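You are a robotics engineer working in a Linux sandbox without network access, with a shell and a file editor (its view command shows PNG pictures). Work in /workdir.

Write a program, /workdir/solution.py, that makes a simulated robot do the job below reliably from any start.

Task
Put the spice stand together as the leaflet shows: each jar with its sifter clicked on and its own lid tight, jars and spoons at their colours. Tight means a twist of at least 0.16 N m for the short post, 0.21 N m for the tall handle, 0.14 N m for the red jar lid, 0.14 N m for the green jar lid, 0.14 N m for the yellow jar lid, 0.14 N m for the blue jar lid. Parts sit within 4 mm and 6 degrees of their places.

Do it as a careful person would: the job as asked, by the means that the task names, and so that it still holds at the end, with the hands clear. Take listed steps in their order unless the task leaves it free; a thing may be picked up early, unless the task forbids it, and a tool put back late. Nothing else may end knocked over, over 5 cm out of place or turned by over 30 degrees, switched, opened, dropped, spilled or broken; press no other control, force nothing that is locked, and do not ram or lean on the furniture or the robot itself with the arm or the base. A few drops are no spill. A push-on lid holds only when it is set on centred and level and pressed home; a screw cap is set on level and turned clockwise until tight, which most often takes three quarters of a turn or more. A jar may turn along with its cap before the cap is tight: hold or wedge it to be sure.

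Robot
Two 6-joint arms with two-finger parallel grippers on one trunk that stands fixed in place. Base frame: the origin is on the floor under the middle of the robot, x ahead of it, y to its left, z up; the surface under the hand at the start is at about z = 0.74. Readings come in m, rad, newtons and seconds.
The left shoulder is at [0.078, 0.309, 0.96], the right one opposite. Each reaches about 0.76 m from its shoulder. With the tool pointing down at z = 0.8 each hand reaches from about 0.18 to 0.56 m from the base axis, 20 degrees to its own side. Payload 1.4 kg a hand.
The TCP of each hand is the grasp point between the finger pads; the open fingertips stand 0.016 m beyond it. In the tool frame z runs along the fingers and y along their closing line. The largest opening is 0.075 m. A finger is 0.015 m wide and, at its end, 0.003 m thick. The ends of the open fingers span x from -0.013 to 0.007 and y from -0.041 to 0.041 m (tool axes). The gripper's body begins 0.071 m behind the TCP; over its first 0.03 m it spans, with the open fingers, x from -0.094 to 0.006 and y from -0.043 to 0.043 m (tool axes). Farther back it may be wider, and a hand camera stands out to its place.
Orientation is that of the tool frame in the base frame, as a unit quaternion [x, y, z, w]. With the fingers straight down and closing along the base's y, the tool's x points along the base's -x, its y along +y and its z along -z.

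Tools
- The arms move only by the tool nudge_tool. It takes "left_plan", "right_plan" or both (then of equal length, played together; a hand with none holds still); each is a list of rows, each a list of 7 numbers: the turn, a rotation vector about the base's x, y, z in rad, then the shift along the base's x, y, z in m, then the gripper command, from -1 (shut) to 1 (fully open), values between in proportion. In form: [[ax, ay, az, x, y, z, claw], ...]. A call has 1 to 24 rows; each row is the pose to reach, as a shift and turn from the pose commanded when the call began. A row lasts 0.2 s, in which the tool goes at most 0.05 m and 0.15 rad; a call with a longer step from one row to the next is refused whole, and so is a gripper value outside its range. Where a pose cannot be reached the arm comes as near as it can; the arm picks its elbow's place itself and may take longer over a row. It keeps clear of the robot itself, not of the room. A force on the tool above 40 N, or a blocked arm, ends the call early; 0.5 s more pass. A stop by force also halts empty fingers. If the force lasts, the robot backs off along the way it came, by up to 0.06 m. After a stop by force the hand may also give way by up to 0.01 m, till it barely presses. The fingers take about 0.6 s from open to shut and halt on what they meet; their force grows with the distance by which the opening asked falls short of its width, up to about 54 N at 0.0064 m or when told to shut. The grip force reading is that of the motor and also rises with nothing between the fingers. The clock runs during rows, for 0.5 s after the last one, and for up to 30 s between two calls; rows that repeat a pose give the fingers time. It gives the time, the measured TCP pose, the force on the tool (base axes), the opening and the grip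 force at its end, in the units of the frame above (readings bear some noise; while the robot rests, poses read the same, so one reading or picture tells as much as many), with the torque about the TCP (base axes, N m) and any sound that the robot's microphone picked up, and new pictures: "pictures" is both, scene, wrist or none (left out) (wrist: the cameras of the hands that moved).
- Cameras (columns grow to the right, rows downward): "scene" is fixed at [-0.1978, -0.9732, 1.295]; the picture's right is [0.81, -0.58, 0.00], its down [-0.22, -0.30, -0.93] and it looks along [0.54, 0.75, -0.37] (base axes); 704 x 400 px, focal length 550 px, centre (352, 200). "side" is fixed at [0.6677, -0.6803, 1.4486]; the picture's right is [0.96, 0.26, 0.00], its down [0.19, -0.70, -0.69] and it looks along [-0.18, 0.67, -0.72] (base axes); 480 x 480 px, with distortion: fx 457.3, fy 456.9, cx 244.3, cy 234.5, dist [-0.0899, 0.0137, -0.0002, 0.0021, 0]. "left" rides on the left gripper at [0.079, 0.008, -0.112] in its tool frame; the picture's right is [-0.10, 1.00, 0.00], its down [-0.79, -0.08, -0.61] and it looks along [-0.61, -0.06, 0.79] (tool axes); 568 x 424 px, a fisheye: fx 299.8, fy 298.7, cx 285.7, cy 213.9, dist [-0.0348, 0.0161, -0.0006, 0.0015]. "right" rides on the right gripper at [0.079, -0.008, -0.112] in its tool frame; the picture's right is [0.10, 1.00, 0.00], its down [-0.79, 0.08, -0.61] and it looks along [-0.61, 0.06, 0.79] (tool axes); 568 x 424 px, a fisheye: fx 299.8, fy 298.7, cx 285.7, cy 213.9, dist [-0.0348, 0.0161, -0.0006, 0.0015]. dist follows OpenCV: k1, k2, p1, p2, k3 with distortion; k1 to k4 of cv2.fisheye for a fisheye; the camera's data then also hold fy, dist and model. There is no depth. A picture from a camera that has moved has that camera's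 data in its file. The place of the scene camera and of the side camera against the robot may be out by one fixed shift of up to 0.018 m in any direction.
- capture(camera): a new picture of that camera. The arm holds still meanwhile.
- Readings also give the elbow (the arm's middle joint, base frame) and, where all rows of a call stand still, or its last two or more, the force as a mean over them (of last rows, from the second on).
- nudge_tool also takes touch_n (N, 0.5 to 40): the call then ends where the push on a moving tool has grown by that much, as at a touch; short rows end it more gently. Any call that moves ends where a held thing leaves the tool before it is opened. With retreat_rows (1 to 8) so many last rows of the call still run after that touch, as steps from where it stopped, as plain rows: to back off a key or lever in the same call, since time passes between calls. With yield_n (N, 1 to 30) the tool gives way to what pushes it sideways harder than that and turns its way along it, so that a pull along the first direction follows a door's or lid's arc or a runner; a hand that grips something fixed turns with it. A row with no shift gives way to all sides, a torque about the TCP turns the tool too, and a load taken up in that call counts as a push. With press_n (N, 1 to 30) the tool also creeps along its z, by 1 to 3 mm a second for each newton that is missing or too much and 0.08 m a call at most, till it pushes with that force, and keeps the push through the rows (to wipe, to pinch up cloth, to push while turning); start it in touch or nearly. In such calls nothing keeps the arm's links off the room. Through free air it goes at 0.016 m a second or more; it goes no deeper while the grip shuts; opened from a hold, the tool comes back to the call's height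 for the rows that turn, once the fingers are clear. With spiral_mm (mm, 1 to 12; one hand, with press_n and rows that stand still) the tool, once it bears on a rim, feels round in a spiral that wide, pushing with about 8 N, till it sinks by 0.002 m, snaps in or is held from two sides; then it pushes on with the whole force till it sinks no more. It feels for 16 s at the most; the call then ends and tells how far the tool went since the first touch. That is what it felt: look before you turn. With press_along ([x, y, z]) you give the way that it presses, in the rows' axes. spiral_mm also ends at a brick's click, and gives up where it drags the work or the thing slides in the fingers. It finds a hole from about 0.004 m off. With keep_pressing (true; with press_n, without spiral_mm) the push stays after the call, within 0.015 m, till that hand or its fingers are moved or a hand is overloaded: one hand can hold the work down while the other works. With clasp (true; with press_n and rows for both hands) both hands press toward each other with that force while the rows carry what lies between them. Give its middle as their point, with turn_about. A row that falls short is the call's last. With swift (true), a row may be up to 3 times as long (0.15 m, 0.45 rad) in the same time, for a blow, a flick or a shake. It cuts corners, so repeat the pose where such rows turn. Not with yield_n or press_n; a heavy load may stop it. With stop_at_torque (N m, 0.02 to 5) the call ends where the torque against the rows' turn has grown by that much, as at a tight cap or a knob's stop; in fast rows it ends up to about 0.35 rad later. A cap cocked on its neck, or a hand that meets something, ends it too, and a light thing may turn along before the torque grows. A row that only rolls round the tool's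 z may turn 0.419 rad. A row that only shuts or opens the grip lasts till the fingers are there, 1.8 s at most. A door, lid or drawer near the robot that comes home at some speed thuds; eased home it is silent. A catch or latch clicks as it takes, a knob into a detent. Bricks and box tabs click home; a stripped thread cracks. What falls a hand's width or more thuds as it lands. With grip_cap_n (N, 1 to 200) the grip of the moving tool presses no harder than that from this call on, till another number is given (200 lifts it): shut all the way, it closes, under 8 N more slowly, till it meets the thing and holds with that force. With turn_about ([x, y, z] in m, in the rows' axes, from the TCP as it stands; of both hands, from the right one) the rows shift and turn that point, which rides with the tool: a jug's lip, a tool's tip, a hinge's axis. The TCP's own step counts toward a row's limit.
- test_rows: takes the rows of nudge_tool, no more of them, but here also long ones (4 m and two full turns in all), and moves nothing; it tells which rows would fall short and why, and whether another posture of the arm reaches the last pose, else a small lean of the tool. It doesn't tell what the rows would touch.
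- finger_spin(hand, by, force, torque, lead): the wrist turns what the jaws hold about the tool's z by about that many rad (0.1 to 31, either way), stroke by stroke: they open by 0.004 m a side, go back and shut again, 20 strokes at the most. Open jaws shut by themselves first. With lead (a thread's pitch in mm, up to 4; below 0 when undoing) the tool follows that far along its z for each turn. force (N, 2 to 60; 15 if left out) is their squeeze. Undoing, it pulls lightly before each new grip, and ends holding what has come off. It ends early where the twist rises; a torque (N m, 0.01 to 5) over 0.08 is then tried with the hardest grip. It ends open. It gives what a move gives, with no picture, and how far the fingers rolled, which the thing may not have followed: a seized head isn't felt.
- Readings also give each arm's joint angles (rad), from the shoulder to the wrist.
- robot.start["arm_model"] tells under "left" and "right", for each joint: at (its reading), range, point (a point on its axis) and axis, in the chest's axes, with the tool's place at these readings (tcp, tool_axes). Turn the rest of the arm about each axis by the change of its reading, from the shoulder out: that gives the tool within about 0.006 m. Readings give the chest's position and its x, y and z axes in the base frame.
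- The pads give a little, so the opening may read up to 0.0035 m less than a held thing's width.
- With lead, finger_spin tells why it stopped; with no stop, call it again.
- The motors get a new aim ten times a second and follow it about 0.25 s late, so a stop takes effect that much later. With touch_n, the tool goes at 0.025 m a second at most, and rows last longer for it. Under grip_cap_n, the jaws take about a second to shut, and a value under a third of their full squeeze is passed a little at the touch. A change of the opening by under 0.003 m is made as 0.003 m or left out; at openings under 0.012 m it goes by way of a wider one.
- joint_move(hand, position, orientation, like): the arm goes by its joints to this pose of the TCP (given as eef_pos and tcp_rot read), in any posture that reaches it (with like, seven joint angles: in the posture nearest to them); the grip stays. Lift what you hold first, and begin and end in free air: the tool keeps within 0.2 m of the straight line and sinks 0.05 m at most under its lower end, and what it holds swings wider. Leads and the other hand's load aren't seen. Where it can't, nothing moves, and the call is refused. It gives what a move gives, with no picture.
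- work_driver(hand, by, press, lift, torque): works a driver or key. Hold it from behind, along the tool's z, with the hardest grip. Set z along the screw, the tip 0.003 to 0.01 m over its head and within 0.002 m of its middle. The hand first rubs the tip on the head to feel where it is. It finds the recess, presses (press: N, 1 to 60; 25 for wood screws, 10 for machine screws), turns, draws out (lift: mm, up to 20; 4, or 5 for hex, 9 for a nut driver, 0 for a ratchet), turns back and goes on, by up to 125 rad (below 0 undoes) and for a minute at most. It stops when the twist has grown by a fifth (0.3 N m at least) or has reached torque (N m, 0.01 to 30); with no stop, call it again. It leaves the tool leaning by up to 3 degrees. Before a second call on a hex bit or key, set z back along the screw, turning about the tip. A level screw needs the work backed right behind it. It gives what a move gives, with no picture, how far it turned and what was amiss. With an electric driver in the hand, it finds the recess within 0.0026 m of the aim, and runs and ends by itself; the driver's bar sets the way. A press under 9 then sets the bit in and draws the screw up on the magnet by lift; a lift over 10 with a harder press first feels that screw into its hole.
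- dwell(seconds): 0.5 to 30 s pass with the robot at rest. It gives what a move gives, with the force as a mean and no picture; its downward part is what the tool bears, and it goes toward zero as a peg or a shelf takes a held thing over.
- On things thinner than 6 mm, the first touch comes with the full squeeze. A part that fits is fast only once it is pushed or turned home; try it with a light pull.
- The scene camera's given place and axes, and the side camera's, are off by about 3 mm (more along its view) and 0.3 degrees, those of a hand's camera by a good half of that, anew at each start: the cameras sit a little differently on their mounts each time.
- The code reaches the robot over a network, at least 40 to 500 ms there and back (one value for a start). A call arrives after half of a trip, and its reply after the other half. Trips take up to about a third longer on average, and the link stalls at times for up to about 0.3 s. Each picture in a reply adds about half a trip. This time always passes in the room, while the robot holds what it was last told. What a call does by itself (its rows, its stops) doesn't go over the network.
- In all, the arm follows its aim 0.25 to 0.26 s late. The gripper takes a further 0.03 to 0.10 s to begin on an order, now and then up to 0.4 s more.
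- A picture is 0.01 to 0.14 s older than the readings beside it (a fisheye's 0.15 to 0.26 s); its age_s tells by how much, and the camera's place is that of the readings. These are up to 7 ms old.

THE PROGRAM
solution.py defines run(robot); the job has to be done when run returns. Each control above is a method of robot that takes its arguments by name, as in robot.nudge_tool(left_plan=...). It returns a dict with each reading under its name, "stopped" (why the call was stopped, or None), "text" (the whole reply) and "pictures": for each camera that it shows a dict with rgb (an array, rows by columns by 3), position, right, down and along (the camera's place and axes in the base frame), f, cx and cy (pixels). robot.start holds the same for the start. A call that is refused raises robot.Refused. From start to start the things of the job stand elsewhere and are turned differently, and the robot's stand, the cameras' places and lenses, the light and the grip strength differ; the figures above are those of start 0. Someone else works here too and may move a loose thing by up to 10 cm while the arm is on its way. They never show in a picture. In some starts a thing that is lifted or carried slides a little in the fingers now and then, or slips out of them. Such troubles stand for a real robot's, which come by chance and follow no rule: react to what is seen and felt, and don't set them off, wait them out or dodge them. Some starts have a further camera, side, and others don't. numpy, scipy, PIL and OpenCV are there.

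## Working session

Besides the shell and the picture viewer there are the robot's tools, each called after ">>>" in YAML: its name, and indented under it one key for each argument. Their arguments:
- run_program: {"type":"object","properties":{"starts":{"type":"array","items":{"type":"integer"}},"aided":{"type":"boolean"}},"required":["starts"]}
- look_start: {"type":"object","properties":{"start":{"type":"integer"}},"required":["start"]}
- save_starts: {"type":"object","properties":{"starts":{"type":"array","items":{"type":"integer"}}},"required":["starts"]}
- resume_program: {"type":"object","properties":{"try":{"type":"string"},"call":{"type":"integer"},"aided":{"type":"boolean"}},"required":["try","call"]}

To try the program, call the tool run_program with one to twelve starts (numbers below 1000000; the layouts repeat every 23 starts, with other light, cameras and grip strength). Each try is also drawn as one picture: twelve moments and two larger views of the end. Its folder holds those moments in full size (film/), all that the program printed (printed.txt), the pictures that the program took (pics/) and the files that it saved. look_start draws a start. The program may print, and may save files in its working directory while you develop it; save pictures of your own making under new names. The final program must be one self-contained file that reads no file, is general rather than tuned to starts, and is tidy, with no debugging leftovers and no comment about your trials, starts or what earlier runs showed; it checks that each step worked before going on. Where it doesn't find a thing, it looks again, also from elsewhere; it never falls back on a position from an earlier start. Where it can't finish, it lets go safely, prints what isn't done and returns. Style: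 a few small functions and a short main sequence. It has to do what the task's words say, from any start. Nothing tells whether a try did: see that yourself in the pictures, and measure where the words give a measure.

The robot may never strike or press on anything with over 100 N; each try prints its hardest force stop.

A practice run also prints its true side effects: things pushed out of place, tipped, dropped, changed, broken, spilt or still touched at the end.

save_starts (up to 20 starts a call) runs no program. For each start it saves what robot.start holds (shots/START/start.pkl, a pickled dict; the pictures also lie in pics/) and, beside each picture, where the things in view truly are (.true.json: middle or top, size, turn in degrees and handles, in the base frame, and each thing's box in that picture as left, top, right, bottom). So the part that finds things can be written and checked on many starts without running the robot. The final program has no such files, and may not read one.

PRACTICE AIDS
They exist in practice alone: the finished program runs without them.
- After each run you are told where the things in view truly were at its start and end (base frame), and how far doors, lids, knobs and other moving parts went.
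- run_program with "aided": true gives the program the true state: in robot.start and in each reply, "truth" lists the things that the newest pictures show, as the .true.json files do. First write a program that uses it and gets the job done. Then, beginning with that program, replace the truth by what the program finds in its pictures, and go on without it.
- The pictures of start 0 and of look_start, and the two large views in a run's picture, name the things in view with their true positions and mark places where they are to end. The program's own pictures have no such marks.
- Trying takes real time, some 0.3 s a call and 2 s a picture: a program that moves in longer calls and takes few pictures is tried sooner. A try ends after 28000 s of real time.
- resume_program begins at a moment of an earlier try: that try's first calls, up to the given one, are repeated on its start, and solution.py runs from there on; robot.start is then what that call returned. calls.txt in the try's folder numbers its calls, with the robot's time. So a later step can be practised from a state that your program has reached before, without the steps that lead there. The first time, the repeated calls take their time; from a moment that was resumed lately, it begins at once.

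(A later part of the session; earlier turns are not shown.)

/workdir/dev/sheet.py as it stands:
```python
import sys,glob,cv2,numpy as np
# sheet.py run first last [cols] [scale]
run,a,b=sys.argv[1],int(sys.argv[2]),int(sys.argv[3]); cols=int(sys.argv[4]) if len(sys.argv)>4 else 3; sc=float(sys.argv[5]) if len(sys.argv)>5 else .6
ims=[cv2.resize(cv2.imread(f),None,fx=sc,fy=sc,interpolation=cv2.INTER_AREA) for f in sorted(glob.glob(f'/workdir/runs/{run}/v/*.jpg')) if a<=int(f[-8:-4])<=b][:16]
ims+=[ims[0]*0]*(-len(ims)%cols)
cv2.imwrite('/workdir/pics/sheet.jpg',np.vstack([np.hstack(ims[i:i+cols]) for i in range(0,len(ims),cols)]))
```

```bash
cd /workdir; grep -v "settle\|  grip" runs/029_start16/printed.txt | cut -c1-200 | head -130
```

```text
[36 72s]   find blue spoon 0.22 [0.453, 0.266] axis 150 16
[36 72s]   find handle 0.40 [0.536, -0.122] axis 164 16
[46 114s]   find handle 0.27 [0.538, -0.122] axis 165 19
[46 114s]   find post 0.40 [0.491, -0.011] axis -164 16
[53 138s]   find post 0.17 [0.431, -0.273] axis 177 19
[64 172s]   find post 0.29 [0.491, -0.012] axis -166 22
[73 203s]   find post 0.17 [0.614, -0.279] axis -91 25
[80 224s] SURVEY ['blue spoon', 'post'] real 169 cpu 26 pics 39 moves 99
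[80 224s] MOUNT post real 169 cpu 26 pics 39 moves 99
[80 224s] SEARCH
[115 299s]   find blue spoon 0.67 [0.426, 0.238] axis -81 16
[115 299s]   find post 0.42 [0.491, -0.014] axis -165 16
[115 299s]   find post 0.23 [0.594, -0.237] up 16
[124 335s]   find post 0.22 [0.175, -0.234] axis -121 19
[124 335s]   find post 0.22 [0.172, -0.187] up 19
[132 364s]   find post 0.15 [0.425, -0.274] axis 175 22
[132 364s]   find post 0.19 [0.495, 0.165] up 22
[140 396s]   find post 0.15 [0.425, -0.274] axis 175 25
[140 396s]   find post 0.15 [0.494, -0.01] up 25
[150 428s]   lost: ['post']
[150 428s] TROUBLE the post or its place is not in sight
the post or its place is not in sight
[152 430s] MOUNT post real 320 cpu 39 pics 74 moves 202
[152 430s] SEARCH
[186 501s]   find post 0.40 [0.491, -0.015] axis -165 16
[186 501s]   find post 0.16 [0.574, -0.281] up 16
[193 527s]   find post 0.17 [0.577, -0.225] axis -22 19
[193 527s]   find post 0.26 [0.493, 0.236] up 19
[201 552s]   find post 0.15 [0.427, -0.275] axis 179 22
[201 552s]   find post 0.15 [0.573, -0.28] up 22
[212 586s]   find post 0.19 [0.575, -0.267] axis 77 25
[212 586s]   find post 0.13 [0.428, 0.172] up 25
[218 600s]   lost: ['post']
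[218 600s] TROUBLE the post or its place is not in sight
the post or its place is not in sight
[220 602s] MOUNT post real 466 cpu 51 pics 115 moves 296
[220 602s] SEARCH
[255 677s]   find post 0.43 [0.491, -0.015] axis -165 16
[255 677s]   find post 0.18 [0.576, -0.28] up 16
[266 714s]   find post 0.16 [0.431, -0.276] axis -180 19
[266 714s]   find post 0.18 [0.576, -0.28] up 19
[277 749s]   find post 0.22 [0.281, -0.166] axis 76 22
[277 749s]   find post 0.15 [0.494, 0.161] up 22
[285 776s]   find post 0.15 [0.43, -0.278] axis -175 25
[285 776s]   find post 0.15 [0.494, 0.161] up 25
[294 806s]   lost: ['post']
[294 806s] TROUBLE the post or its place is not in sight
the post or its place is not in sight
[296 808s] MOUNT post real 621 cpu 63 pics 154 moves 399
[296 808s] SEARCH
[331 882s]   find post 0.40 [0.491, -0.015] axis -165 16
[331 882s]   find post 0.19 [0.27, -0.06] up 16
[339 908s]   find post 0.30 [0.491, -0.015] axis -166 19
[339 908s]   find post 0.19 [0.27, -0.06] up 19
[339 908s]   lost: []
[339 908s] MOVE l post h21 tilt42 pitch48 incl0 -> up [0.34, 0.01] last
[341 914s]   look post 0.44 moved [-0.   0.  -0.4] 0.0deg low:
[343 917s]   look post 0.72 moved [-2.   1.2 -0.2] 3.6deg low:
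[345 920s]   look post 0.86 moved [-0.  -0.3 -0.4] 0.2deg low:
[349 926s]   look post 0.95 moved [ 0.3  0.2 -0.1] 0.9deg low:
[350 929s]   robot: stopped in row 5 (left hand): the held thing left the tool; the commanded pose is now the measured one
[351 930s] TROUBLE the left arm was stopped
the left arm was stopped
[354 933s] MOUNT post real 709 cpu 71 pics 181 moves 452
[354 933s] SEARCH
[389 1010s]   find post 0.39 [0.57, 0.02] axis -7 16
[389 1010s]   find post 0.21 [0.597, -0.239] up 16
[398 1043s]   find post 0.17 [0.629, -0.189] axis 80 19
[398 1043s]   find post 0.22 [0.497, 0.23] up 19
[406 1070s]   find post 0.17 [0.629, -0.189] axis 80 22
[406 1070s]   find post 0.21 [0.596, -0.243] up 22
[416 1101s]   find post 0.36 [0.57, 0.02] axis -9 25
[416 1101s]   find post 0.13 [0.271, -0.052] up 25
[424 1132s]   lost: []
[424 1132s] MOVE r post h21 tilt-120 pitch33 incl15 -> lying [0.5, -0.0] 
[426 1143s]   look post 0.73 moved [-0.6 -0.1 -0.1] 2.6deg low:
[428 1146s]   look post 0.82 moved [-0.  -0.1  0.2] 0.2deg low:
[430 1149s]   look post 0.76 moved [-0.1 -0.1  0. ] 0.1deg low:
[433 1153s]   look post 0.79 moved [-0.   0.1 -0. ] 0.0deg low:
[437 1160s]   look post 0.90 moved [-1.2 -0.8 -3. ] 0.6deg low:
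[440 1169s]   look post 0.90 moved [ 2.3 -3.3  1.9] 1.1deg low:
[442 1172s]   push [-0. -0. -2.] off [-0.1  0.4  1.6] rot [-0.1  0.3 -0.1] F [-7.8, -4.3, 4.0] M [-0.03, -0.04, -0.07]
[446 1178s]   look post 0.76 moved [-5.3 -3.1  0.2] 1.2deg low:
[446 1178s] MOVE l post h30 tilt42 pitch50 incl15 -> up [0.34, 0.01] last
[450 1191s]   look post 0.63 moved [-0.1 -0.1 -0.1] 0.5deg low:
[452 1193s]   look post 0.91 moved [ 0.1 -0.1 -0. ] 0.0deg low:
[454 1196s]   look post 0.94 moved [ 0.  -0.  -0.1] 0.1deg low:
[457 1200s]   look post 0.80 moved [ 0.1 -0.  -0.1] 0.0deg low:
[461 1207s]   look post 0.84 moved [ 1.7 -1.3 -3.2] 2.8deg low:
[464 1218s]   look post 0.94 moved [1.  0.4 2.6] 1.9deg low:
[466 1220s]   look post 0.89 moved [ 0.2 -0.1  0.8] 0.4deg low:
[470 1227s]   push [0. 0. 0.] off [ 1.4 -0.8  6.7] rot [-0.3 -0.2  0.1] F [-1.8, 1.1, 3.2] M [0.17, 0.07, -0.01]
[472 1229s]   look post 0.89 moved [ 1.  -0.2 -0.2] 0.2deg low:
[474 1233s]   push [0. 0. 0.] off [-0.4  0.   1.5] rot [-0.   0.   0.1] F [-1.9, 1.1, 1.6] M [0.04, 0.04, -0.03]
[475 1236s]   push [-0. -0. -4.] off [0.3 0.8 1.1] rot [ 0.2 -0.2 -0.1] F [-2.4, 0.5, 6.6] M [0.04, -0.05, -0.03]
[479 1242s]   look post 0.94 moved [-0.4 -0.5 -0. ] 0.6deg low:
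[479 1242s] CONFIRM post [0.5 0.5 5.1] tilt 0.6
[479 1242s] STROKE post left span 210 tilt 0 cost 3.1
[481 1246s]   look post 0.92 moved [0.1 0.2 0.2] 0.2deg low:
[483 1249s]   look post 0.92 moved [ 0.1  0.1 -0.3] 0.4deg low:
[487 1255s]   push [-0. -0. -3.] off [-0.2  0.4 -0.4] rot [ 0.1  0.  -0.1] F [-2.3, 1.3, 5.2] M [0.11, 0.21, 0.04]
[489 1265s]   push [-0. -0. -3.] off [-0.  -0.  -0.3] rot [-0.2  0.1  0.3] F [2.8, -3.1, 2.9] M [-0.04, 0.14, 0.08]
[494 1278s]   look post 0.94 moved [ 0.1  0.2 -0.2] 0.3deg low:
[497 1283s]   push [-0. -0. -3.] off [ 0.1  0.6 -0.3] rot [ 0.2 -0.1 -0.1] F [0.5, -1.3, 5.6] M [0.1, -0.07, 0.07]
[499 1292s]   push [-0. -0. -3.] off [0.9 0.5 0.7] rot [-0.6  0.4  1.1] F [2.4, -3.6, 2.6] M [0.09, 0.18, 0.06]
[504 1305s]   look post 0.94 moved [ 0.1 -0.  -0.1] 0.2deg low:
[507 1309s]   push [-0. -0. -3.] off [ 0.2  1.1 -0.3] rot [ 0.1 -0.1 -0. ] F [-4.1, 3.1, 2.9] M [-0.08, 0.03, 0.04]
[509 1319s]   push [-0. -0. -3.] off [1.3 0.6 0.7] rot [-0.2  0.2  0.6] F [2.0, -3.5, 2.5] M [-0.01, 0.02, 0.05]
[514 1332s]   look post 0.92 moved [0.1 0.2 0. ] 0.1deg low:
[517 1336s]   push [-0. -0. -3.] off [ 0.3  0.1 -1.5] rot [ 0.  -0.   0.1] F [-2.0, 3.0, 2.9] M [-0.17, -0.08, 0.07]
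[519 1346s]   push [-0. -0. -3.] off [ 1.2  0.7 -0.6] rot [-0.5  0.3  0.6] F [2.7, -3.9, 2.4] M [0.06, 0.12, 0.06]
[524 1360s]   look post 0.94 moved [0.1 0.1 0.2] 0.0deg low:
[527 1364s]   push [-0. -0. -3.] off [ 0.1  0.7 -0.7] rot [ 0.2 -0.   0.1] F [-3.1, 2.0, 4.1] M [-0.01, -0.01, 0.08]
[529 1374s]   push [-0. -0. -3.] off [ 0.5 -0.1  0.4] rot [-0.4  0.5  0.6] F [3.6, -6.3, 1.5] M [0.02, 0.15, 0.11]
[534 1387s]   look post 0.98 moved [-0.1 -0.1  0. ] 0.1deg low:
[537 1391s]   push [-0. -0. -3.] off [-0.3  0.   0.2] rot [ 0.1  0.  -0.1] F [-1.1, -0.7, 4.7] M [0.12, -0.03, 0.0]
[539 1400s]   push [-0. -0. -3.] off [1.9 1.2 1.4] rot [-0.6  0.2  0.5] F [3.2, -4.7, 2.5] M [0.21, 0.26, 0.06]
[544 1414s]   look post 0.96 moved [-0.2  0.  -0.2] 0.1deg low:
[548 1419s]   push [-0. -0. -3.] off [ 0.6  0.8 -0.8] rot [ 0.2 -0.1 -0. ] F [2.4, -2.9, 3.5] M [0.11, 0.04, 0.03]
[550 1429s]   robot: stopped in row 14 (left hand): the torque grew by the amount asked; the commanded pose is now the measured one
[551 1430s]   push [-0. -0. -3.] off [1.2 1.2 0. ] rot [-1.1  0.4 28.1] F [2.0, -1.6, -0.2] M [0.17, 0.21, 0.01]
[556 1442s]   look post 1.00 moved [ 0.2  0.1 -0.1] 0.1deg low:
[560 1448s]   push [-0. -0. -3.] off [ 0.7  0.4 -0.1] rot [ 0.2 -0.1  0.2] F [-3.6, 2.8, 3.2] M [-0.15, -0.15, 0.12]
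[561 1452s]   robot: stopped in row 13 (left hand): the held thing left the tool; the commanded pose is now the measured one
[562 1453s]   push [-0. -0. -3.] off [20.4 -1.8 -0.1] rot [ -5.6  -1.1 142.9] F [1.1, 0.2, -0.3] M [0.0, -0.01, -0.03]
[566 1460s]   look post 0.98 moved [-0.5  0.  -0. ] 0.0deg low:
[569 1465s]   push [-0. -0. -3.] off [0.6 0.2 0.2] rot [ 0.1 -0.1 -0. ] F [-3.8, 3.7, 3.4] M [-0.17, -0.17, 0.01]
[570 1469s]   robot: stopped in row 16 (left hand): the held thing left the tool; the commanded pose is now the measured one
[571 1470s]   push [-0. -0. -3.] off [19.8 -7.5  0.5] rot [ -6.   -0.8 128. ] F [1.0, -0.1, -0.3] M [0.02, -0.01, 0.01]
[575 1478s]   look post 0.94 moved [-0.6  0.  -0. ] 0.0deg low:
```

View /workdir/runs/029_start8/film.png

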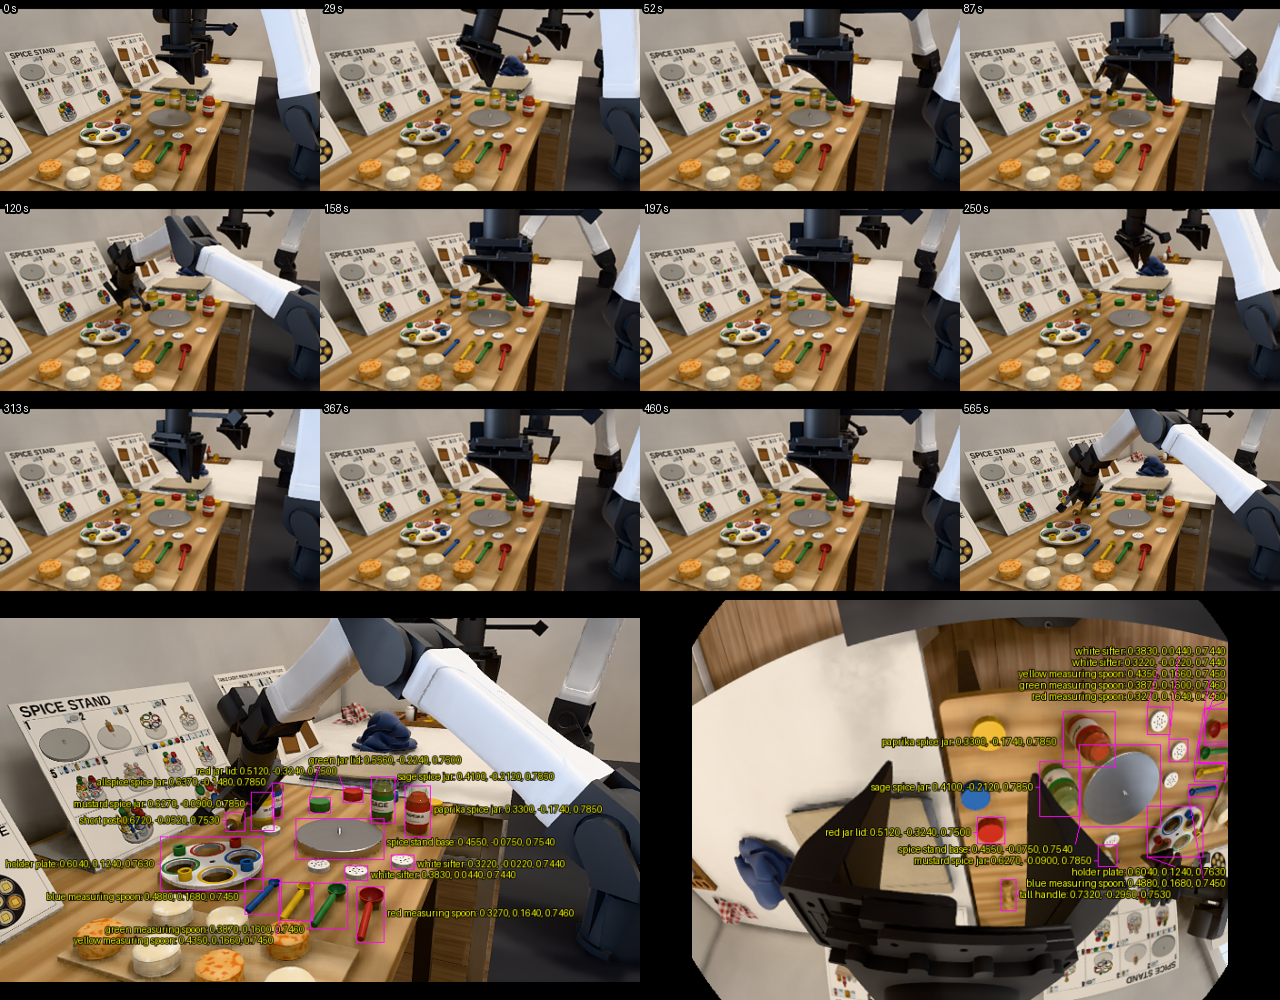

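```bash
cd /workdir && python3 dev/sheet.py 029_start8 0 300 3 0.6; ls runs/029_start8/v runs/029_start8; ls runs/029_start8/pics | head -5; grep -v "settle\|  grip\|push" runs/029_start9/printed.txt | cut -c1-170 | head -70
```

```text
runs/029_start8:
calls.txt
ck_0079.pkl
ck_0084.pkl
ck_0122.pkl
ck_0161.pkl
ck_0201.pkl
film
film.png
pics
printed.txt
solution.py
v

runs/029_start8/v:
0082.jpg
0120.jpg
0159.jpg
0199.jpg
0238.jpg
0240.jpg
000_left.json
000_left.png
000_right.json
000_right.png
000_scene.json
[36 69s]   find handle 0.33 [0.663, -0.301] axis -164 16
[44 106s]   find handle 0.24 [0.661, -0.303] axis -161 19
[44 106s]   find post 0.38 [0.632, -0.102] axis 42 16
[52 135s]   find post 0.15 [0.695, -0.289] axis -3 19
[58 153s]   find post 0.31 [0.63, -0.105] axis 42 22
[67 187s]   find post 0.36 [0.63, -0.104] axis 42 25
[67 187s] SURVEY [] real 142 cpu 25 pics 32 moves 79
[67 187s] MOUNT post real 142 cpu 25 pics 32 moves 79
[67 187s] MOVE r post h30 tilt-120 pitch33 incl15 -> lying [0.33, -0.13] 
[69 198s]   look post 0.70 moved [ 0.1 -0.3  0.3] 0.0deg low:
[71 201s]   look post 0.69 moved [-0.1 -0.   1. ] 0.1deg low:
[73 203s]   look post 0.72 moved [-0.2 -0.3  0.6] 0.1deg low:
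[79 211s]   look post 0.85 moved [-0.1 -0.3  0.1] 0.0deg low:
[83 217s]   look post 0.71 moved [ 1.6 -0.3 -2.6] 0.7deg low:
[85 223s]   look post 0.72 moved [-0.7  0.3 -0. ] 0.3deg low: sifter 0.48
[91 231s]   look post 0.87 moved [ 2.6 -3.1 -0.1] 0.2deg low: sifter 0.48
[91 231s] MOVE l post h21 tilt42 pitch50 incl15 -> up [0.48, -0.09] last
[94 243s]   look post 0.75 moved [ 0.3 -0.6  0.1] 0.1deg low:
[96 245s]   look post 0.87 moved [-0.2  0.2  0.3] 0.1deg low:
[98 248s]   look post 0.88 moved [-0.2 -0.   0.1] 0.1deg low:
[103 254s]   look post 0.85 moved [-0.2  0.1  0.1] 0.1deg low:
[107 260s]   look post 0.79 moved [-1.1  1.  -1.7] 0.8deg low:
[110 271s]   look post 0.93 moved [-0.2 -0.1  1.5] 0.6deg low:
[112 273s]   look post 0.93 moved [ 0.1 -0.3  0.3] 0.2deg low:
[121 285s]   look post 0.93 moved [ 0.2  0.2 -0.4] 0.1deg low:
[126 292s]   look post 0.90 moved [0.9 0.2 0.5] 0.1deg low:
[135 304s]   look post 0.95 moved [-1.3 -0.1 -1.1] 0.1deg low:
[140 311s]   look post 0.95 moved [-1.  -0.9 -0.1] 0.2deg low:
[144 317s]   look post 0.93 moved [1.2 0.3 0.4] 0.2deg low:
[151 327s]   look post 0.90 moved [0.9 0.8 0.1] 0.1deg low:
[160 339s]   look post 0.93 moved [-0.6 -0.8 -0.1] 0.2deg low:
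[164 345s]   look post 0.95 moved [-0.6  0.3 -0.8] 0.2deg low:
[168 351s]   look post 0.93 moved [-0.2 -0.7  0.7] 0.2deg low:
[177 363s]   look post 0.95 moved [-0.1  0.4 -0.1] 0.2deg low:
[181 369s]   look post 0.90 moved [ 0.6 -0.3  0.4] 0.1deg low:
[186 377s]   look post 0.93 moved [ 0.1  0.  -0. ] 0.1deg low:
[192 385s]   look post 0.93 moved [0.7 0.8 0. ] 0.1deg low:
[195 390s] TROUBLE the post does not enter its seat
the post does not enter its seat
[200 402s]   look post 0.75 moved [ 0.1  1.9 -0.8] 0.4deg low:
[206 411s]   look post 0.90 moved [ 4.4 -0.4  0.1] 1.5deg low:
[207 412s] MOUNT post real 353 cpu 36 pics 72 moves 239
[207 412s] MOVE l post h30 tilt42 pitch50 incl15 -> up [0.48, -0.09] last
[209 415s]   look post 0.79 moved [ 0.2 -0.5  0. ] 0.1deg low:
[211 418s]   look post 0.96 moved [-0. -0. -0.] 0.1deg low:
[213 421s]   look post 0.82 moved [-0.1  0.1  0.1] 0.1deg low:
[216 425s]   look post 0.85 moved [-0.1  0.   0. ] 0.0deg low:
[220 431s]   look post 0.85 moved [-0.5  0.3 -2.2] 1.4deg low:
[223 442s]   look post 0.90 moved [ 0.3 -0.1  1.6] 0.3deg low:
[225 444s]   look post 0.88 moved [-0.2  0.   0.3] 0.1deg low:
[232 454s]   look post 0.93 moved [ 0.3  0.  -0.1] 0.1deg low:
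[236 460s]   look post 0.93 moved [ 0.2 -0.2  0. ] 0.2deg low:
[241 467s]   look post 0.88 moved [-0.8 -0.2 -0.1] 0.1deg low:
[248 476s]   look post 0.85 moved [-0.8 -0.4 -0.1] 0.2deg low:
[254 484s]   look post 0.93 moved [1.  0.5 0.3] 0.1deg low:
[263 496s]   look post 0.90 moved [ 0.8  0.6 -0.2] 0.2deg low:
[270 506s]   look post 0.93 moved [-0.1 -0.2 -0.1] 0.1deg low:
[274 512s]   look post 0.95 moved [-0.3 -0.2  0.1] 0.2deg low:
[283 524s]   look post 0.85 moved [-0.9 -0.7  0.3] 0.1deg low:
[292 536s]   look post 0.93 moved [ 0.3  0.8 -0.6] 0.3deg low:
[297 543s]   look post 0.93 moved [ 0.3 -0.3  0.4] 0.2deg low:
[302 551s]   look post 0.95 moved [-0.  -0.1 -0.1] 0.1deg low:
[307 558s]   look post 0.95 moved [0.9 0.8 0.1] 0.2deg low:
[309 562s] TROUBLE the post does not enter its seat
the post does not enter its seat
[314 574s]   look post 0.83 moved [-0.2  0.2 -1.2] 0.5deg low:
[320 583s]   look post 0.85 moved [ 2.1 -1.4  0.1] 1.4deg low:
[321 584s] MOUNT post real 547 cpu 41 pics 109 moves 391
[321 584s] MOVE l post h21 tilt42 pitch50 incl15 -> up [0.47, -0.09] last
[323 587s]   look post 0.85 moved [-0.1  0.1  0. ] 0.1deg low:
```

View /workdir/pics/sheet.jpg

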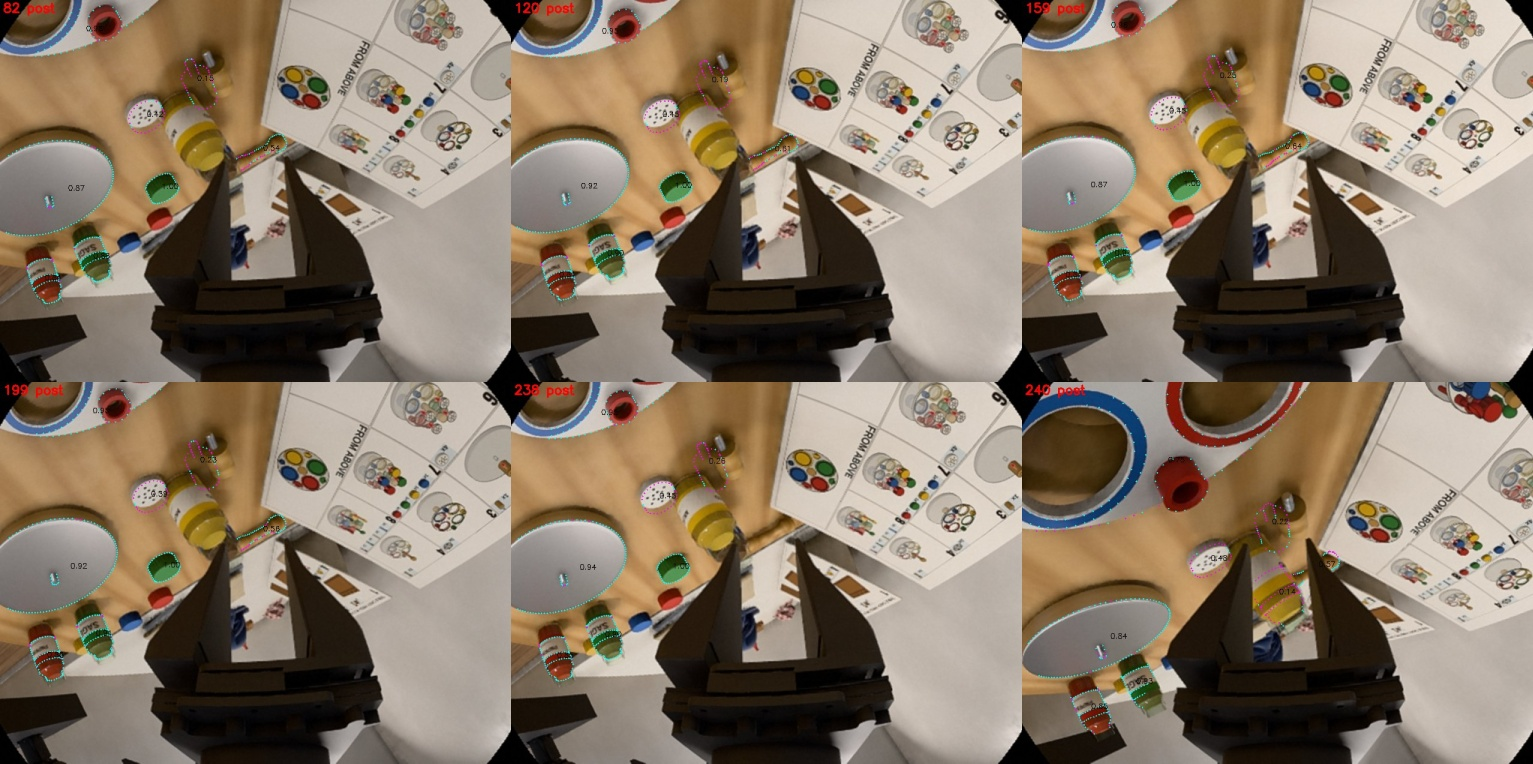

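```bash
cd /workdir && ls runs/029_start8/pics/*.png | sed 's/.*\///' | tr '\n' ' ' | cut -c1-900; echo; head -3 runs/029_start8/calls.txt | cut -c1-200; python3 - <<'E'
import glob,cv2,numpy as np
fs=sorted(glob.glob('/workdir/runs/029_start8/pics/*.png'))[11:31]
ims=[]
for f in fs:
    im=cv2.resize(cv2.imread(f),(340,254),interpolation=cv2.INTER_AREA); cv2.putText(im,f[-13:-4],(5,15),0,.5,(0,0,255),2); ims.append(im)
cv2.imwrite('/workdir/pics/sheet.jpg',np.vstack([np.hstack(ims[i:i+5]) for i in range(0,20,5)]))
E
```

```text
000_left.png 000_right.png 000_scene.png 000_side.png 006_left.png 008_left.png 011_left.png 013_left.png 016_left.png 018_left.png 021_left.png 023_left.png 028_right.png 030_right.png 033_right.png 035_right.png 038_right.png 040_right.png 043_right.png 045_right.png 049_right.png 053_right.png 057_right.png 061_left.png 065_left.png 069_left.png 073_right.png 077_right.png 081_right.png 085_right.png 089_right.png 092_right.png 095_right.png 099_left.png 103_right.png 107_left.png 112_left.png 114_left.png 116_left.png 118_left.png 120_left.png 123_left.png 125_left.png 128_left.png 131_right.png 133_right.png 135_right.png 138_right.png 140_right.png 142_right.png 144_right.png 147_right.png 150_left.png 155_left.png 157_left.png 159_left.png 161_left.png 163_left.png 166_left.png 168_left.png 170_left.png 174_right.png 176_right.png 178_right.png 180_right.png 182_right.png 184_righ

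1 0.8 s joint_move
2 1.7 s joint_move
3 3.8 s nudge_tool
```

View /workdir/pics/sheet.jpg

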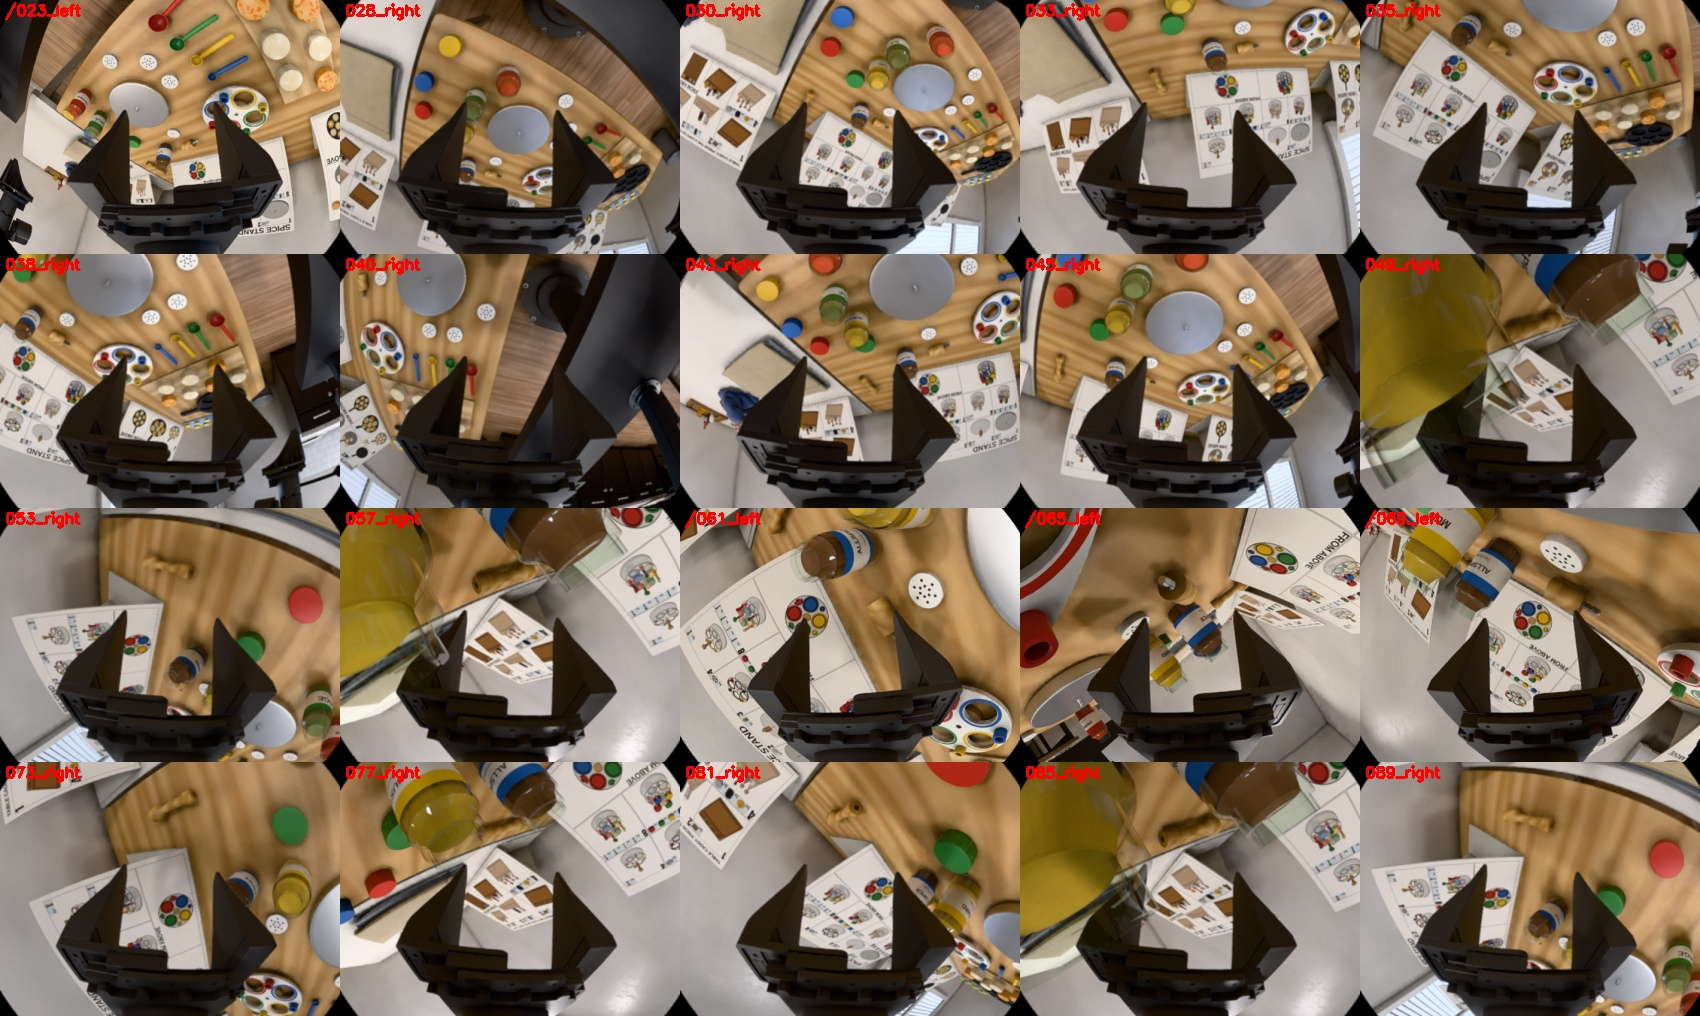

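```bash
cd /workdir && awk -F'[][ ]' '$2>=108 && $2<=196' runs/029_start9/printed.txt | cut -c1-170 | sed 's/bias.*//' | grep -v look | head -40; awk -F'[][ ]' '$2>=321 && $2<=480' runs/029_start9/printed.txt | grep  "push\|MOVE\|CONF\|TROU"| cut -c1-170 | head -30;  python3 dev/sheet.py 029_start9 107 135 3 0.65
```

```text
[118 280s]   settle 6 [ 0.3  0.7 -0.7] 
[119 283s]   push [0. 0. 0.] off [ 1.5 -0.4  6.8] rot [-0.1 -0.4  0.1] F [-6.5, 2.8, 2.6] M [0.1, 0.02, 0.0]
[123 288s]   settle 2 [-0.3  0.5 -0.3] 
[124 290s]   push [0. 0. 0.] off [ 1.6 -0.4  7. ] rot [-0.1 -0.3  0. ] F [-6.0, 2.3, 2.0] M [0.05, 0.05, 0.0]
[132 299s]   settle 6 [-0.7  0.9 -1.2] 
[133 302s]   push [0. 0. 0.] off [ 1.9 -0.5  4.4] rot [-0.2 -0.4  0.1] F [-3.0, 1.2, 1.7] M [0.01, 0.04, -0.01]
[137 307s]   settle 2 [-0.4  0.3 -1.4] 
[138 309s]   push [0. 0. 0.] off [ 2.1 -1.   6.2] rot [-0.2 -0.4  0. ] F [-3.5, 0.7, 1.9] M [0.06, 0.02, 0.02]
[141 313s]   settle 1 [-0.  -0.7 -0.7] 
[142 315s]   push [0. 0. 0.] off [ 2.1 -2.1  7. ] rot [-0.4 -0.7 -0. ] F [-2.6, 0.9, 1.9] M [0.02, 0.07, 0.0]
[148 322s]   settle 4 [ 0.3  0.1 -1.2] 
[149 325s]   push [0. 0. 0.] off [ 2.8 -1.4  6.1] rot [-0.4 -0.8 -0.1] F [-3.3, 1.2, 2.1] M [0.11, 0.01, 0.02]
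[157 334s]   settle 6 [-0.1  0.7 -0.1] 
[158 337s]   push [0. 0. 0.] off [ 3.2 -1.1  6.3] rot [-0.5 -0.8  0. ] F [-4.9, 2.2, 1.7] M [0.12, 0.02, 0.02]
[161 340s]   settle 1 [-0.  -0.7 -0.4] 
[162 343s]   push [0. 0. 0.] off [ 2.9 -2.   8. ] rot [-0.3 -0.7 -0.1] F [-2.2, 0.7, 0.6] M [0.05, 0.01, -0.03]
[165 346s]   settle 1 [-0.  -0.3  1.4] 
[166 349s]   push [0. 0. 0.] off [ 3.  -1.1  5.2] rot [-0.4 -0.9 -0. ] F [-11.4, 4.9, 2.8] M [0.0, -0.12, 0.05]
[174 358s]   settle 6 [-1.8  1.  -2.9] 
[175 361s]   push [0. 0. 0.] off [ 2.9 -1.8  7.1] rot [-0.5 -0.9 -0.1] F [0.3, 0.1, 2.0] M [0.0, 0.05, -0.02]
[178 364s]   settle 1 [ 0.8  0.2 -0.2] 
[179 367s]   push [0. 0. 0.] off [ 2.3 -1.1  6.8] rot [-0.2 -0.5  0. ] F [-1.6, 0.9, 1.7] M [0.01, 0.1, -0.03]
[183 372s]   settle 2 [ 0.5 -0.2  1. ] 
[184 374s]   push [0. 0. 0.] off [ 2.2 -1.3  6.4] rot [-0.4 -0.8  0.1] F [-0.4, 0.8, 2.0] M [0.08, 0.09, 0.0]
[189 380s]   settle 3 [ 0.4 -0.1  0.3] 
[190 383s]   push [0. 0. 0.] off [ 1.1 -0.7  6.3] rot [-0.3 -0.4 -0.1] F [-3.4, 0.7, 1.9] M [0.09, 0.06, 0.01]
[194 388s]   settle 2 [-0.3  0.1  1.1] 
[195 390s]   push [0. 0. 0.] off [ 3.8 -1.   6.9] rot [-0.4 -0.9  0.2] F [-1.0, 0.9, 1.6] M [0.05, 0.05, 0.0]
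[195 390s] TROUBLE the post does not enter its seat
[321 584s] MOVE l post h21 tilt42 pitch50 incl15 -> up [0.47, -0.09] last
[346 626s]   push [0. 0. 0.] off [ 2.6 -1.2  7.1] rot [-0.6 -0.7  0. ] F [-3.1, 0.8, 2.5] M [0.12, 0.05, 0.02]
[353 635s]   push [0. 0. 0.] off [ 2.6 -0.8  6.5] rot [-0.5 -0.6  0.1] F [-1.4, 1.0, 2.2] M [-0.01, 0.1, 0.02]
[358 642s]   push [0. 0. 0.] off [ 2.8 -1.1  7.8] rot [-0.3 -0.7 -0. ] F [-1.6, 1.1, 1.6] M [-0.01, 0.02, -0.04]
[363 650s]   push [0. 0. 0.] off [ 2.5 -1.3  6.3] rot [-0.4 -1.  -0. ] F [-3.6, 1.4, 1.7] M [0.12, -0.04, 0.0]
[372 662s]   push [0. 0. 0.] off [ 3.2 -1.6  6.5] rot [-0.3 -0.7 -0. ] F [0.2, 0.7, 1.8] M [0.06, 0.02, 0.01]
[381 674s]   push [0. 0. 0.] off [ 1.8 -1.2  6.3] rot [-0.3 -0.4 -0. ] F [-2.3, 1.3, 3.1] M [0.12, 0.09, 0.03]
[388 683s]   push [0. 0. 0.] off [ 4.1 -1.9  8.3] rot [-0.6 -1.2  0.2] F [-1.3, 0.8, 1.5] M [-0.02, 0.08, -0.01]
[397 695s]   push [0. 0. 0.] off [ 2.9 -1.6  4.1] rot [-0.4 -0.9 -0. ] F [-1.7, 0.3, 1.4] M [0.02, 0.05, 0.04]
[406 707s]   push [0. 0. 0.] off [ 3.1 -1.4  5.9] rot [-0.3 -0.9  0.1] F [-1.6, 1.5, 2.0] M [0.1, 0.01, -0.01]
[415 719s]   push [0. 0. 0.] off [ 2.  -2.5  6.8] rot [-0.7 -0.7 -0. ] F [-4.2, 1.3, 2.0] M [0.1, 0.01, 0.07]
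[422 728s]   push [0. 0. 0.] off [ 1.5 -1.   5.7] rot [-0.4 -0.4  0. ] F [-6.6, 2.2, 3.3] M [0.09, 0.0, 0.03]
[431 740s]   push [0. 0. 0.] off [ 1.8 -1.4  6.7] rot [-0.5 -0.7 -0.2] F [-3.0, 1.3, 2.8] M [0.08, 0.03, 0.0]
[438 750s]   push [0. 0. 0.] off [ 2.6 -1.   6.4] rot [-0.3 -0.7 -0. ] F [-3.4, 1.5, 2.8] M [0.08, 0.0, 0.03]
[445 759s]   push [0. 0. 0.] off [ 2.1 -1.1  7. ] rot [-0.3 -0.6  0.1] F [-3.3, 1.1, 1.4] M [0.08, 0.01, 0.04]
[445 759s] TROUBLE the post does not enter its seat
[452 774s]   push [-0. -0. -2.] off [-0.6  0.8  1.1] rot [ 0.2 -0.1 -0.1] F [-3.2, 4.2, 5.6] M [0.12, 0.03, 0.05]
[457 781s] MOVE l post h21 tilt42 pitch50 incl15 -> up [0.47, -0.09] last
[479 819s]   push [0. 0. 0.] off [ 1.6 -0.4  6.8] rot [-0.2 -0.3 -0. ] F [-4.1, 1.9, 3.2] M [0.13, 0.04, -0.01]
```

View /workdir/pics/sheet.jpg

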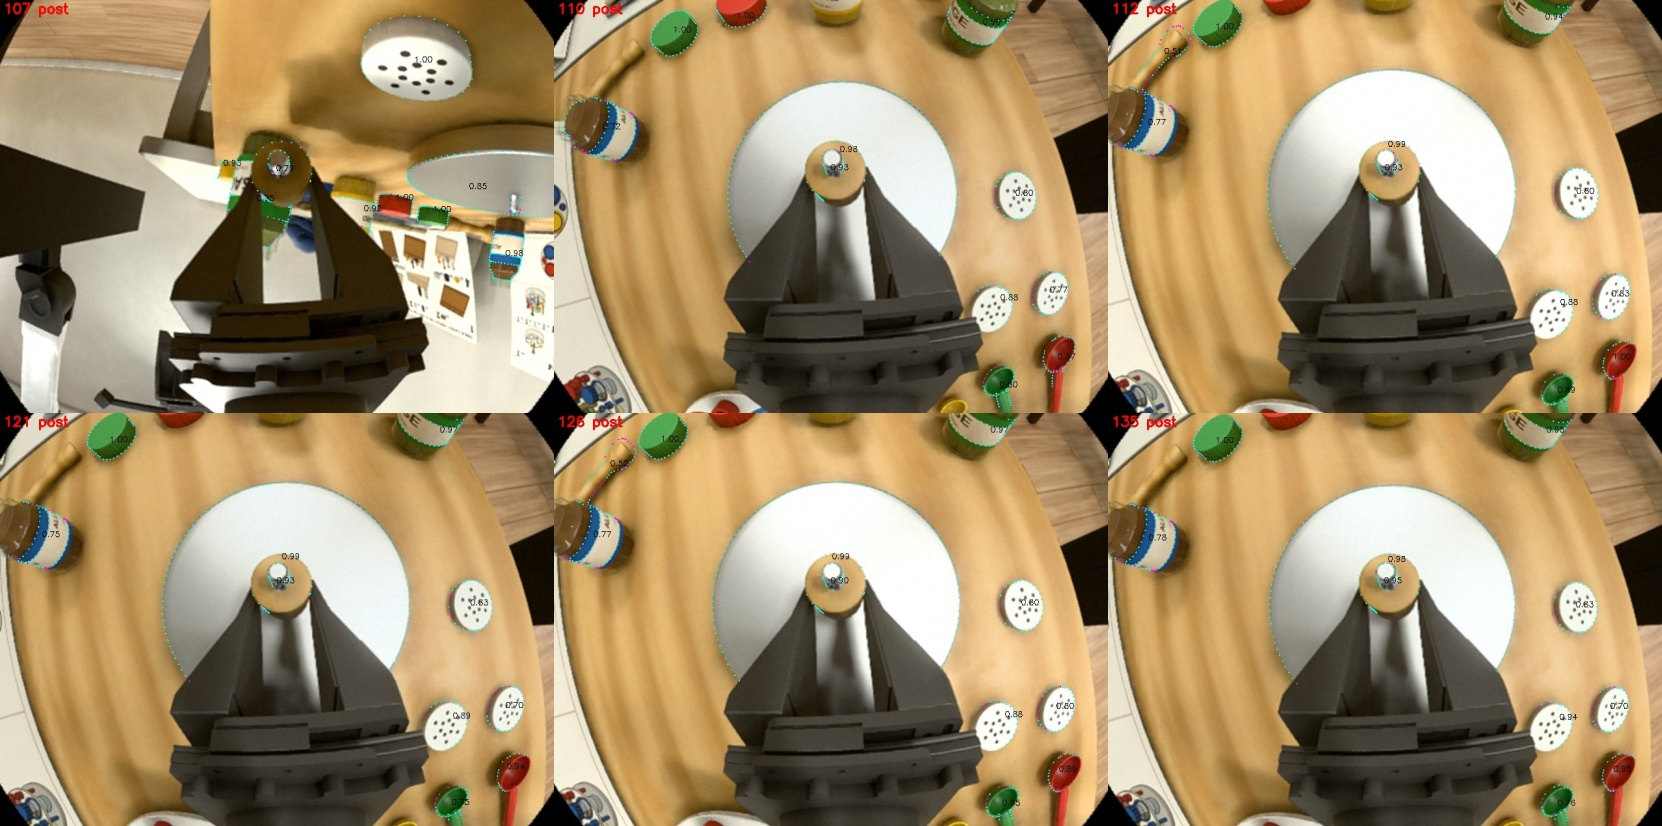

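```bash
cd /workdir && awk -F'[][ ]' '$2>=457 && $2<=600' runs/029_start9/printed.txt | cut -c1-150 | sed 's/bias.*//' | head -75; grep -n "def Logged\|class Logged" -r dev | head; cat runs/029_start9/pics/$(ls runs/029_start9/pics | grep json | sed -n 20p)
```

```text
[457 781s] MOUNT post real 726 cpu 47 pics 138 moves 536
[457 781s] MOVE l post h21 tilt42 pitch50 incl15 -> up [0.47, -0.09] last
[459 784s]   look post 0.83 moved [ 0.1 -0.2  0. ] 0.1deg low:
[461 787s]   look post 0.85 moved [-0.  0.  0.] 0.0deg low:
[463 790s]   look post 0.88 moved [-0.1  0.   0. ] 0.1deg low:
[464 791s]   settle 1 [-0.9  0.8  0.1] 
[466 794s]   look post 0.88 moved [-0.1  0.1  0. ] 0.0deg low:
[468 797s]   grip 25.7 F 33
[470 800s]   look post 0.68 moved [ 0.3  1.1 -2.1] 1.6deg low:
[473 810s]   look post 0.95 moved [ 0.2 -0.3  1. ] 0.5deg low:
[475 813s]   look post 0.93 moved [-0.2 -0.2  0.4] 0.1deg low:
[478 816s]   settle 3 [0.2 0.2 0.4] 
[479 819s]   push [0. 0. 0.] off [ 1.6 -0.4  6.8] rot [-0.2 -0.3 -0. ] F [-4.1, 1.9, 3.2] M [0.13, 0.04, -0.01]
[481 821s]   look post 0.91 moved [ 0.6  0.4 -0.2] 0.2deg low:
[485 826s]   settle 4 [0.1 0.3 1.4] 
[486 829s]   push [0. 0. 0.] off [ 2.5 -0.9  6.8] rot [-0.3 -0.6 -0. ] F [-2.4, 1.6, 2.6] M [0.12, 0.08, 0.03]
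[488 831s]   look post 0.86 moved [0.  0.  0.2] 0.2deg low:
[494 838s]   settle 6 [-0.6  0.9  0.1] 
[495 840s]   push [0. 0. 0.] off [ 2.1 -1.4  7.1] rot [-0.5 -0.6 -0. ] F [-1.3, 0.8, 0.8] M [0.04, 0.02, 0.01]
[497 842s]   look post 0.90 moved [-0.9 -0.4 -0.5] 0.1deg low:
[499 845s]   settle 2 [-0.6  0.2  0.4] 
[500 848s]   push [0. 0. 0.] off [ 1.  -1.1  6.3] rot [-0.1 -0.4 -0. ] F [-3.2, 1.6, 1.9] M [0.09, 0.02, 0.0]
[502 850s]   look post 0.93 moved [-0.6 -0.6 -0.6] 0.2deg low:
[506 854s]   settle 4 [ 0.   0.1 -0.6] 
[507 857s]   push [0. 0. 0.] off [ 2.9 -1.4  5.9] rot [-0.3 -0.8 -0. ] F [-4.5, 0.3, 1.8] M [0.07, -0.02, 0.04]
[509 859s]   look post 0.90 moved [0.4 0.3 0.4] 0.0deg low:
[512 863s]   settle 3 [ 0.1  0.1 -1.2] 
[513 865s]   push [0. 0. 0.] off [ 0.7 -0.7  6.2] rot [-0.2 -0.2  0.1] F [-5.4, 2.4, 1.9] M [0.14, 0.04, 0.06]
[515 867s]   look post 0.98 moved [0.9 0.4 0.2] 0.3deg low:
[520 873s]   settle 5 [-0.2  0.4  0.6] 
[521 876s]   push [0. 0. 0.] off [ 1.6 -0.6  6.6] rot [-0.4 -0.4  0.2] F [-5.6, 0.9, 2.7] M [0.09, -0.02, 0.02]
[523 878s]   look post 0.98 moved [-0.4 -0.4 -0.1] 0.1deg low:
[529 885s]   settle 6 [ 2.1 -1.   0.8] 
[530 888s]   push [0. 0. 0.] off [ 1.4 -0.9  6.3] rot [-0.2 -0.3  0.1] F [-4.5, 1.2, 2.0] M [0.12, -0.01, 0.01]
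[532 890s]   look post 0.88 moved [-0.2  0.1 -0.2] 0.1deg low:
[538 897s]   settle 6 [-0.3  0.3 -1.3] 
[539 899s]   push [0. 0. 0.] off [ 0.5 -0.1  5.8] rot [-0.1 -0.2  0. ] F [-6.2, 1.8, 2.4] M [0.13, 0.04, 0.02]
[541 902s]   look post 0.90 moved [-0.3 -0.7  0.7] 0.2deg low:
[542 903s]   settle 1 [ 0.3 -0.3  1.6] 
[543 906s]   push [0. 0. 0.] off [-0.5 -1.3  6.4] rot [-0.3  0.  -0.3] F [-4.8, 2.5, 2.6] M [0.12, 0.06, 0.04]
[545 908s]   look post 0.90 moved [ 0.1  0.4 -0.2] 0.1deg low:
[551 915s]   settle 6 [-0.9  0.5 -1.6] 
[552 917s]   push [0. 0. 0.] off [ 1.1 -0.6  6.3] rot [-0.3 -0.3 -0. ] F [-5.1, 1.5, 1.7] M [0.02, 0.06, -0.05]
[554 919s]   look post 0.93 moved [0.1 0.  0.2] 0.1deg low:
[560 926s]   settle 6 [ 0.6 -0.7  0.7] 
[561 929s]   push [0. 0. 0.] off [ 3.3 -1.6  8.7] rot [-0.6 -1.   0. ] F [0.1, -0.2, 1.1] M [0.03, 0.09, -0.04]
[563 931s]   look post 0.95 moved [ 0.3 -0.  -0.1] 0.1deg low:
[569 938s]   settle 6 [-3.2  1.5 -1.6] 
[570 941s]   push [0. 0. 0.] off [ 1.9 -1.3  6.2] rot [-0.4 -0.5  0.1] F [-3.6, 2.2, 2.3] M [0.12, 0.04, 0.01]
[572 943s]   look post 0.95 moved [-0.1  0.1  0.2] 0.1deg low:
[578 950s]   settle 6 [ 0.2 -0.   1.4] 
[579 953s]   push [0. 0. 0.] off [ 3.  -1.5  6.6] rot [-0.5 -0.9 -0. ] F [-3.6, 1.5, 1.8] M [0.1, 0.0, 0.01]
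[579 953s] TROUBLE the post does not enter its seat
[584 965s]   look post 0.86 moved [ 0.   0.2 -0.5] 0.2deg low:
[586 968s]   push [-0. -0. -2.] off [-0.6  1.5  0.8] rot [0.6 0.3 0.2] F [-0.6, 0.9, 4.0] M [0.1, 0.1, -0.06]
[590 974s]   look post 0.79 moved [ 2.4 -1.8  0.1] 1.0deg low:
[591 975s] MOUNT post real 901 cpu 52 pics 167 moves 678
[591 975s] MOVE l post h30 tilt42 pitch55 incl30 -> up [0.47, -0.09] last
[593 982s]   look post 0.85 moved [-0.1  0.4 -0.1] 0.1deg low:
[595 984s]   look post 0.87 moved [-0.   0.  -0.1] 0.1deg low:
[597 987s]   look post 0.84 moved [-0.1 -0.   0.1] 0.1deg low:
[598 989s]   settle 1 [-0.7  0.3  0.7] 
[600 991s]   look post 0.78 moved [-0.1 -0.   0. ] 0.0deg low:
dev/logger.py:2:class Logged:
{"position": [0.3123, -0.2405, 1.0553], "right": [-0.6641, 0.7341, 0.1417], "down": [0.5204, 0.3179, 0.7926], "along": [0.5368, 0.6001, -0.5932], "f": 299.8, "cx": 285.7, "cy": 213.9, "fy": 298.7, "dist": [-0.0348, 0.0161, -0.0006, 0.0015], "model": "fisheye", "age_s": 0.229}
```

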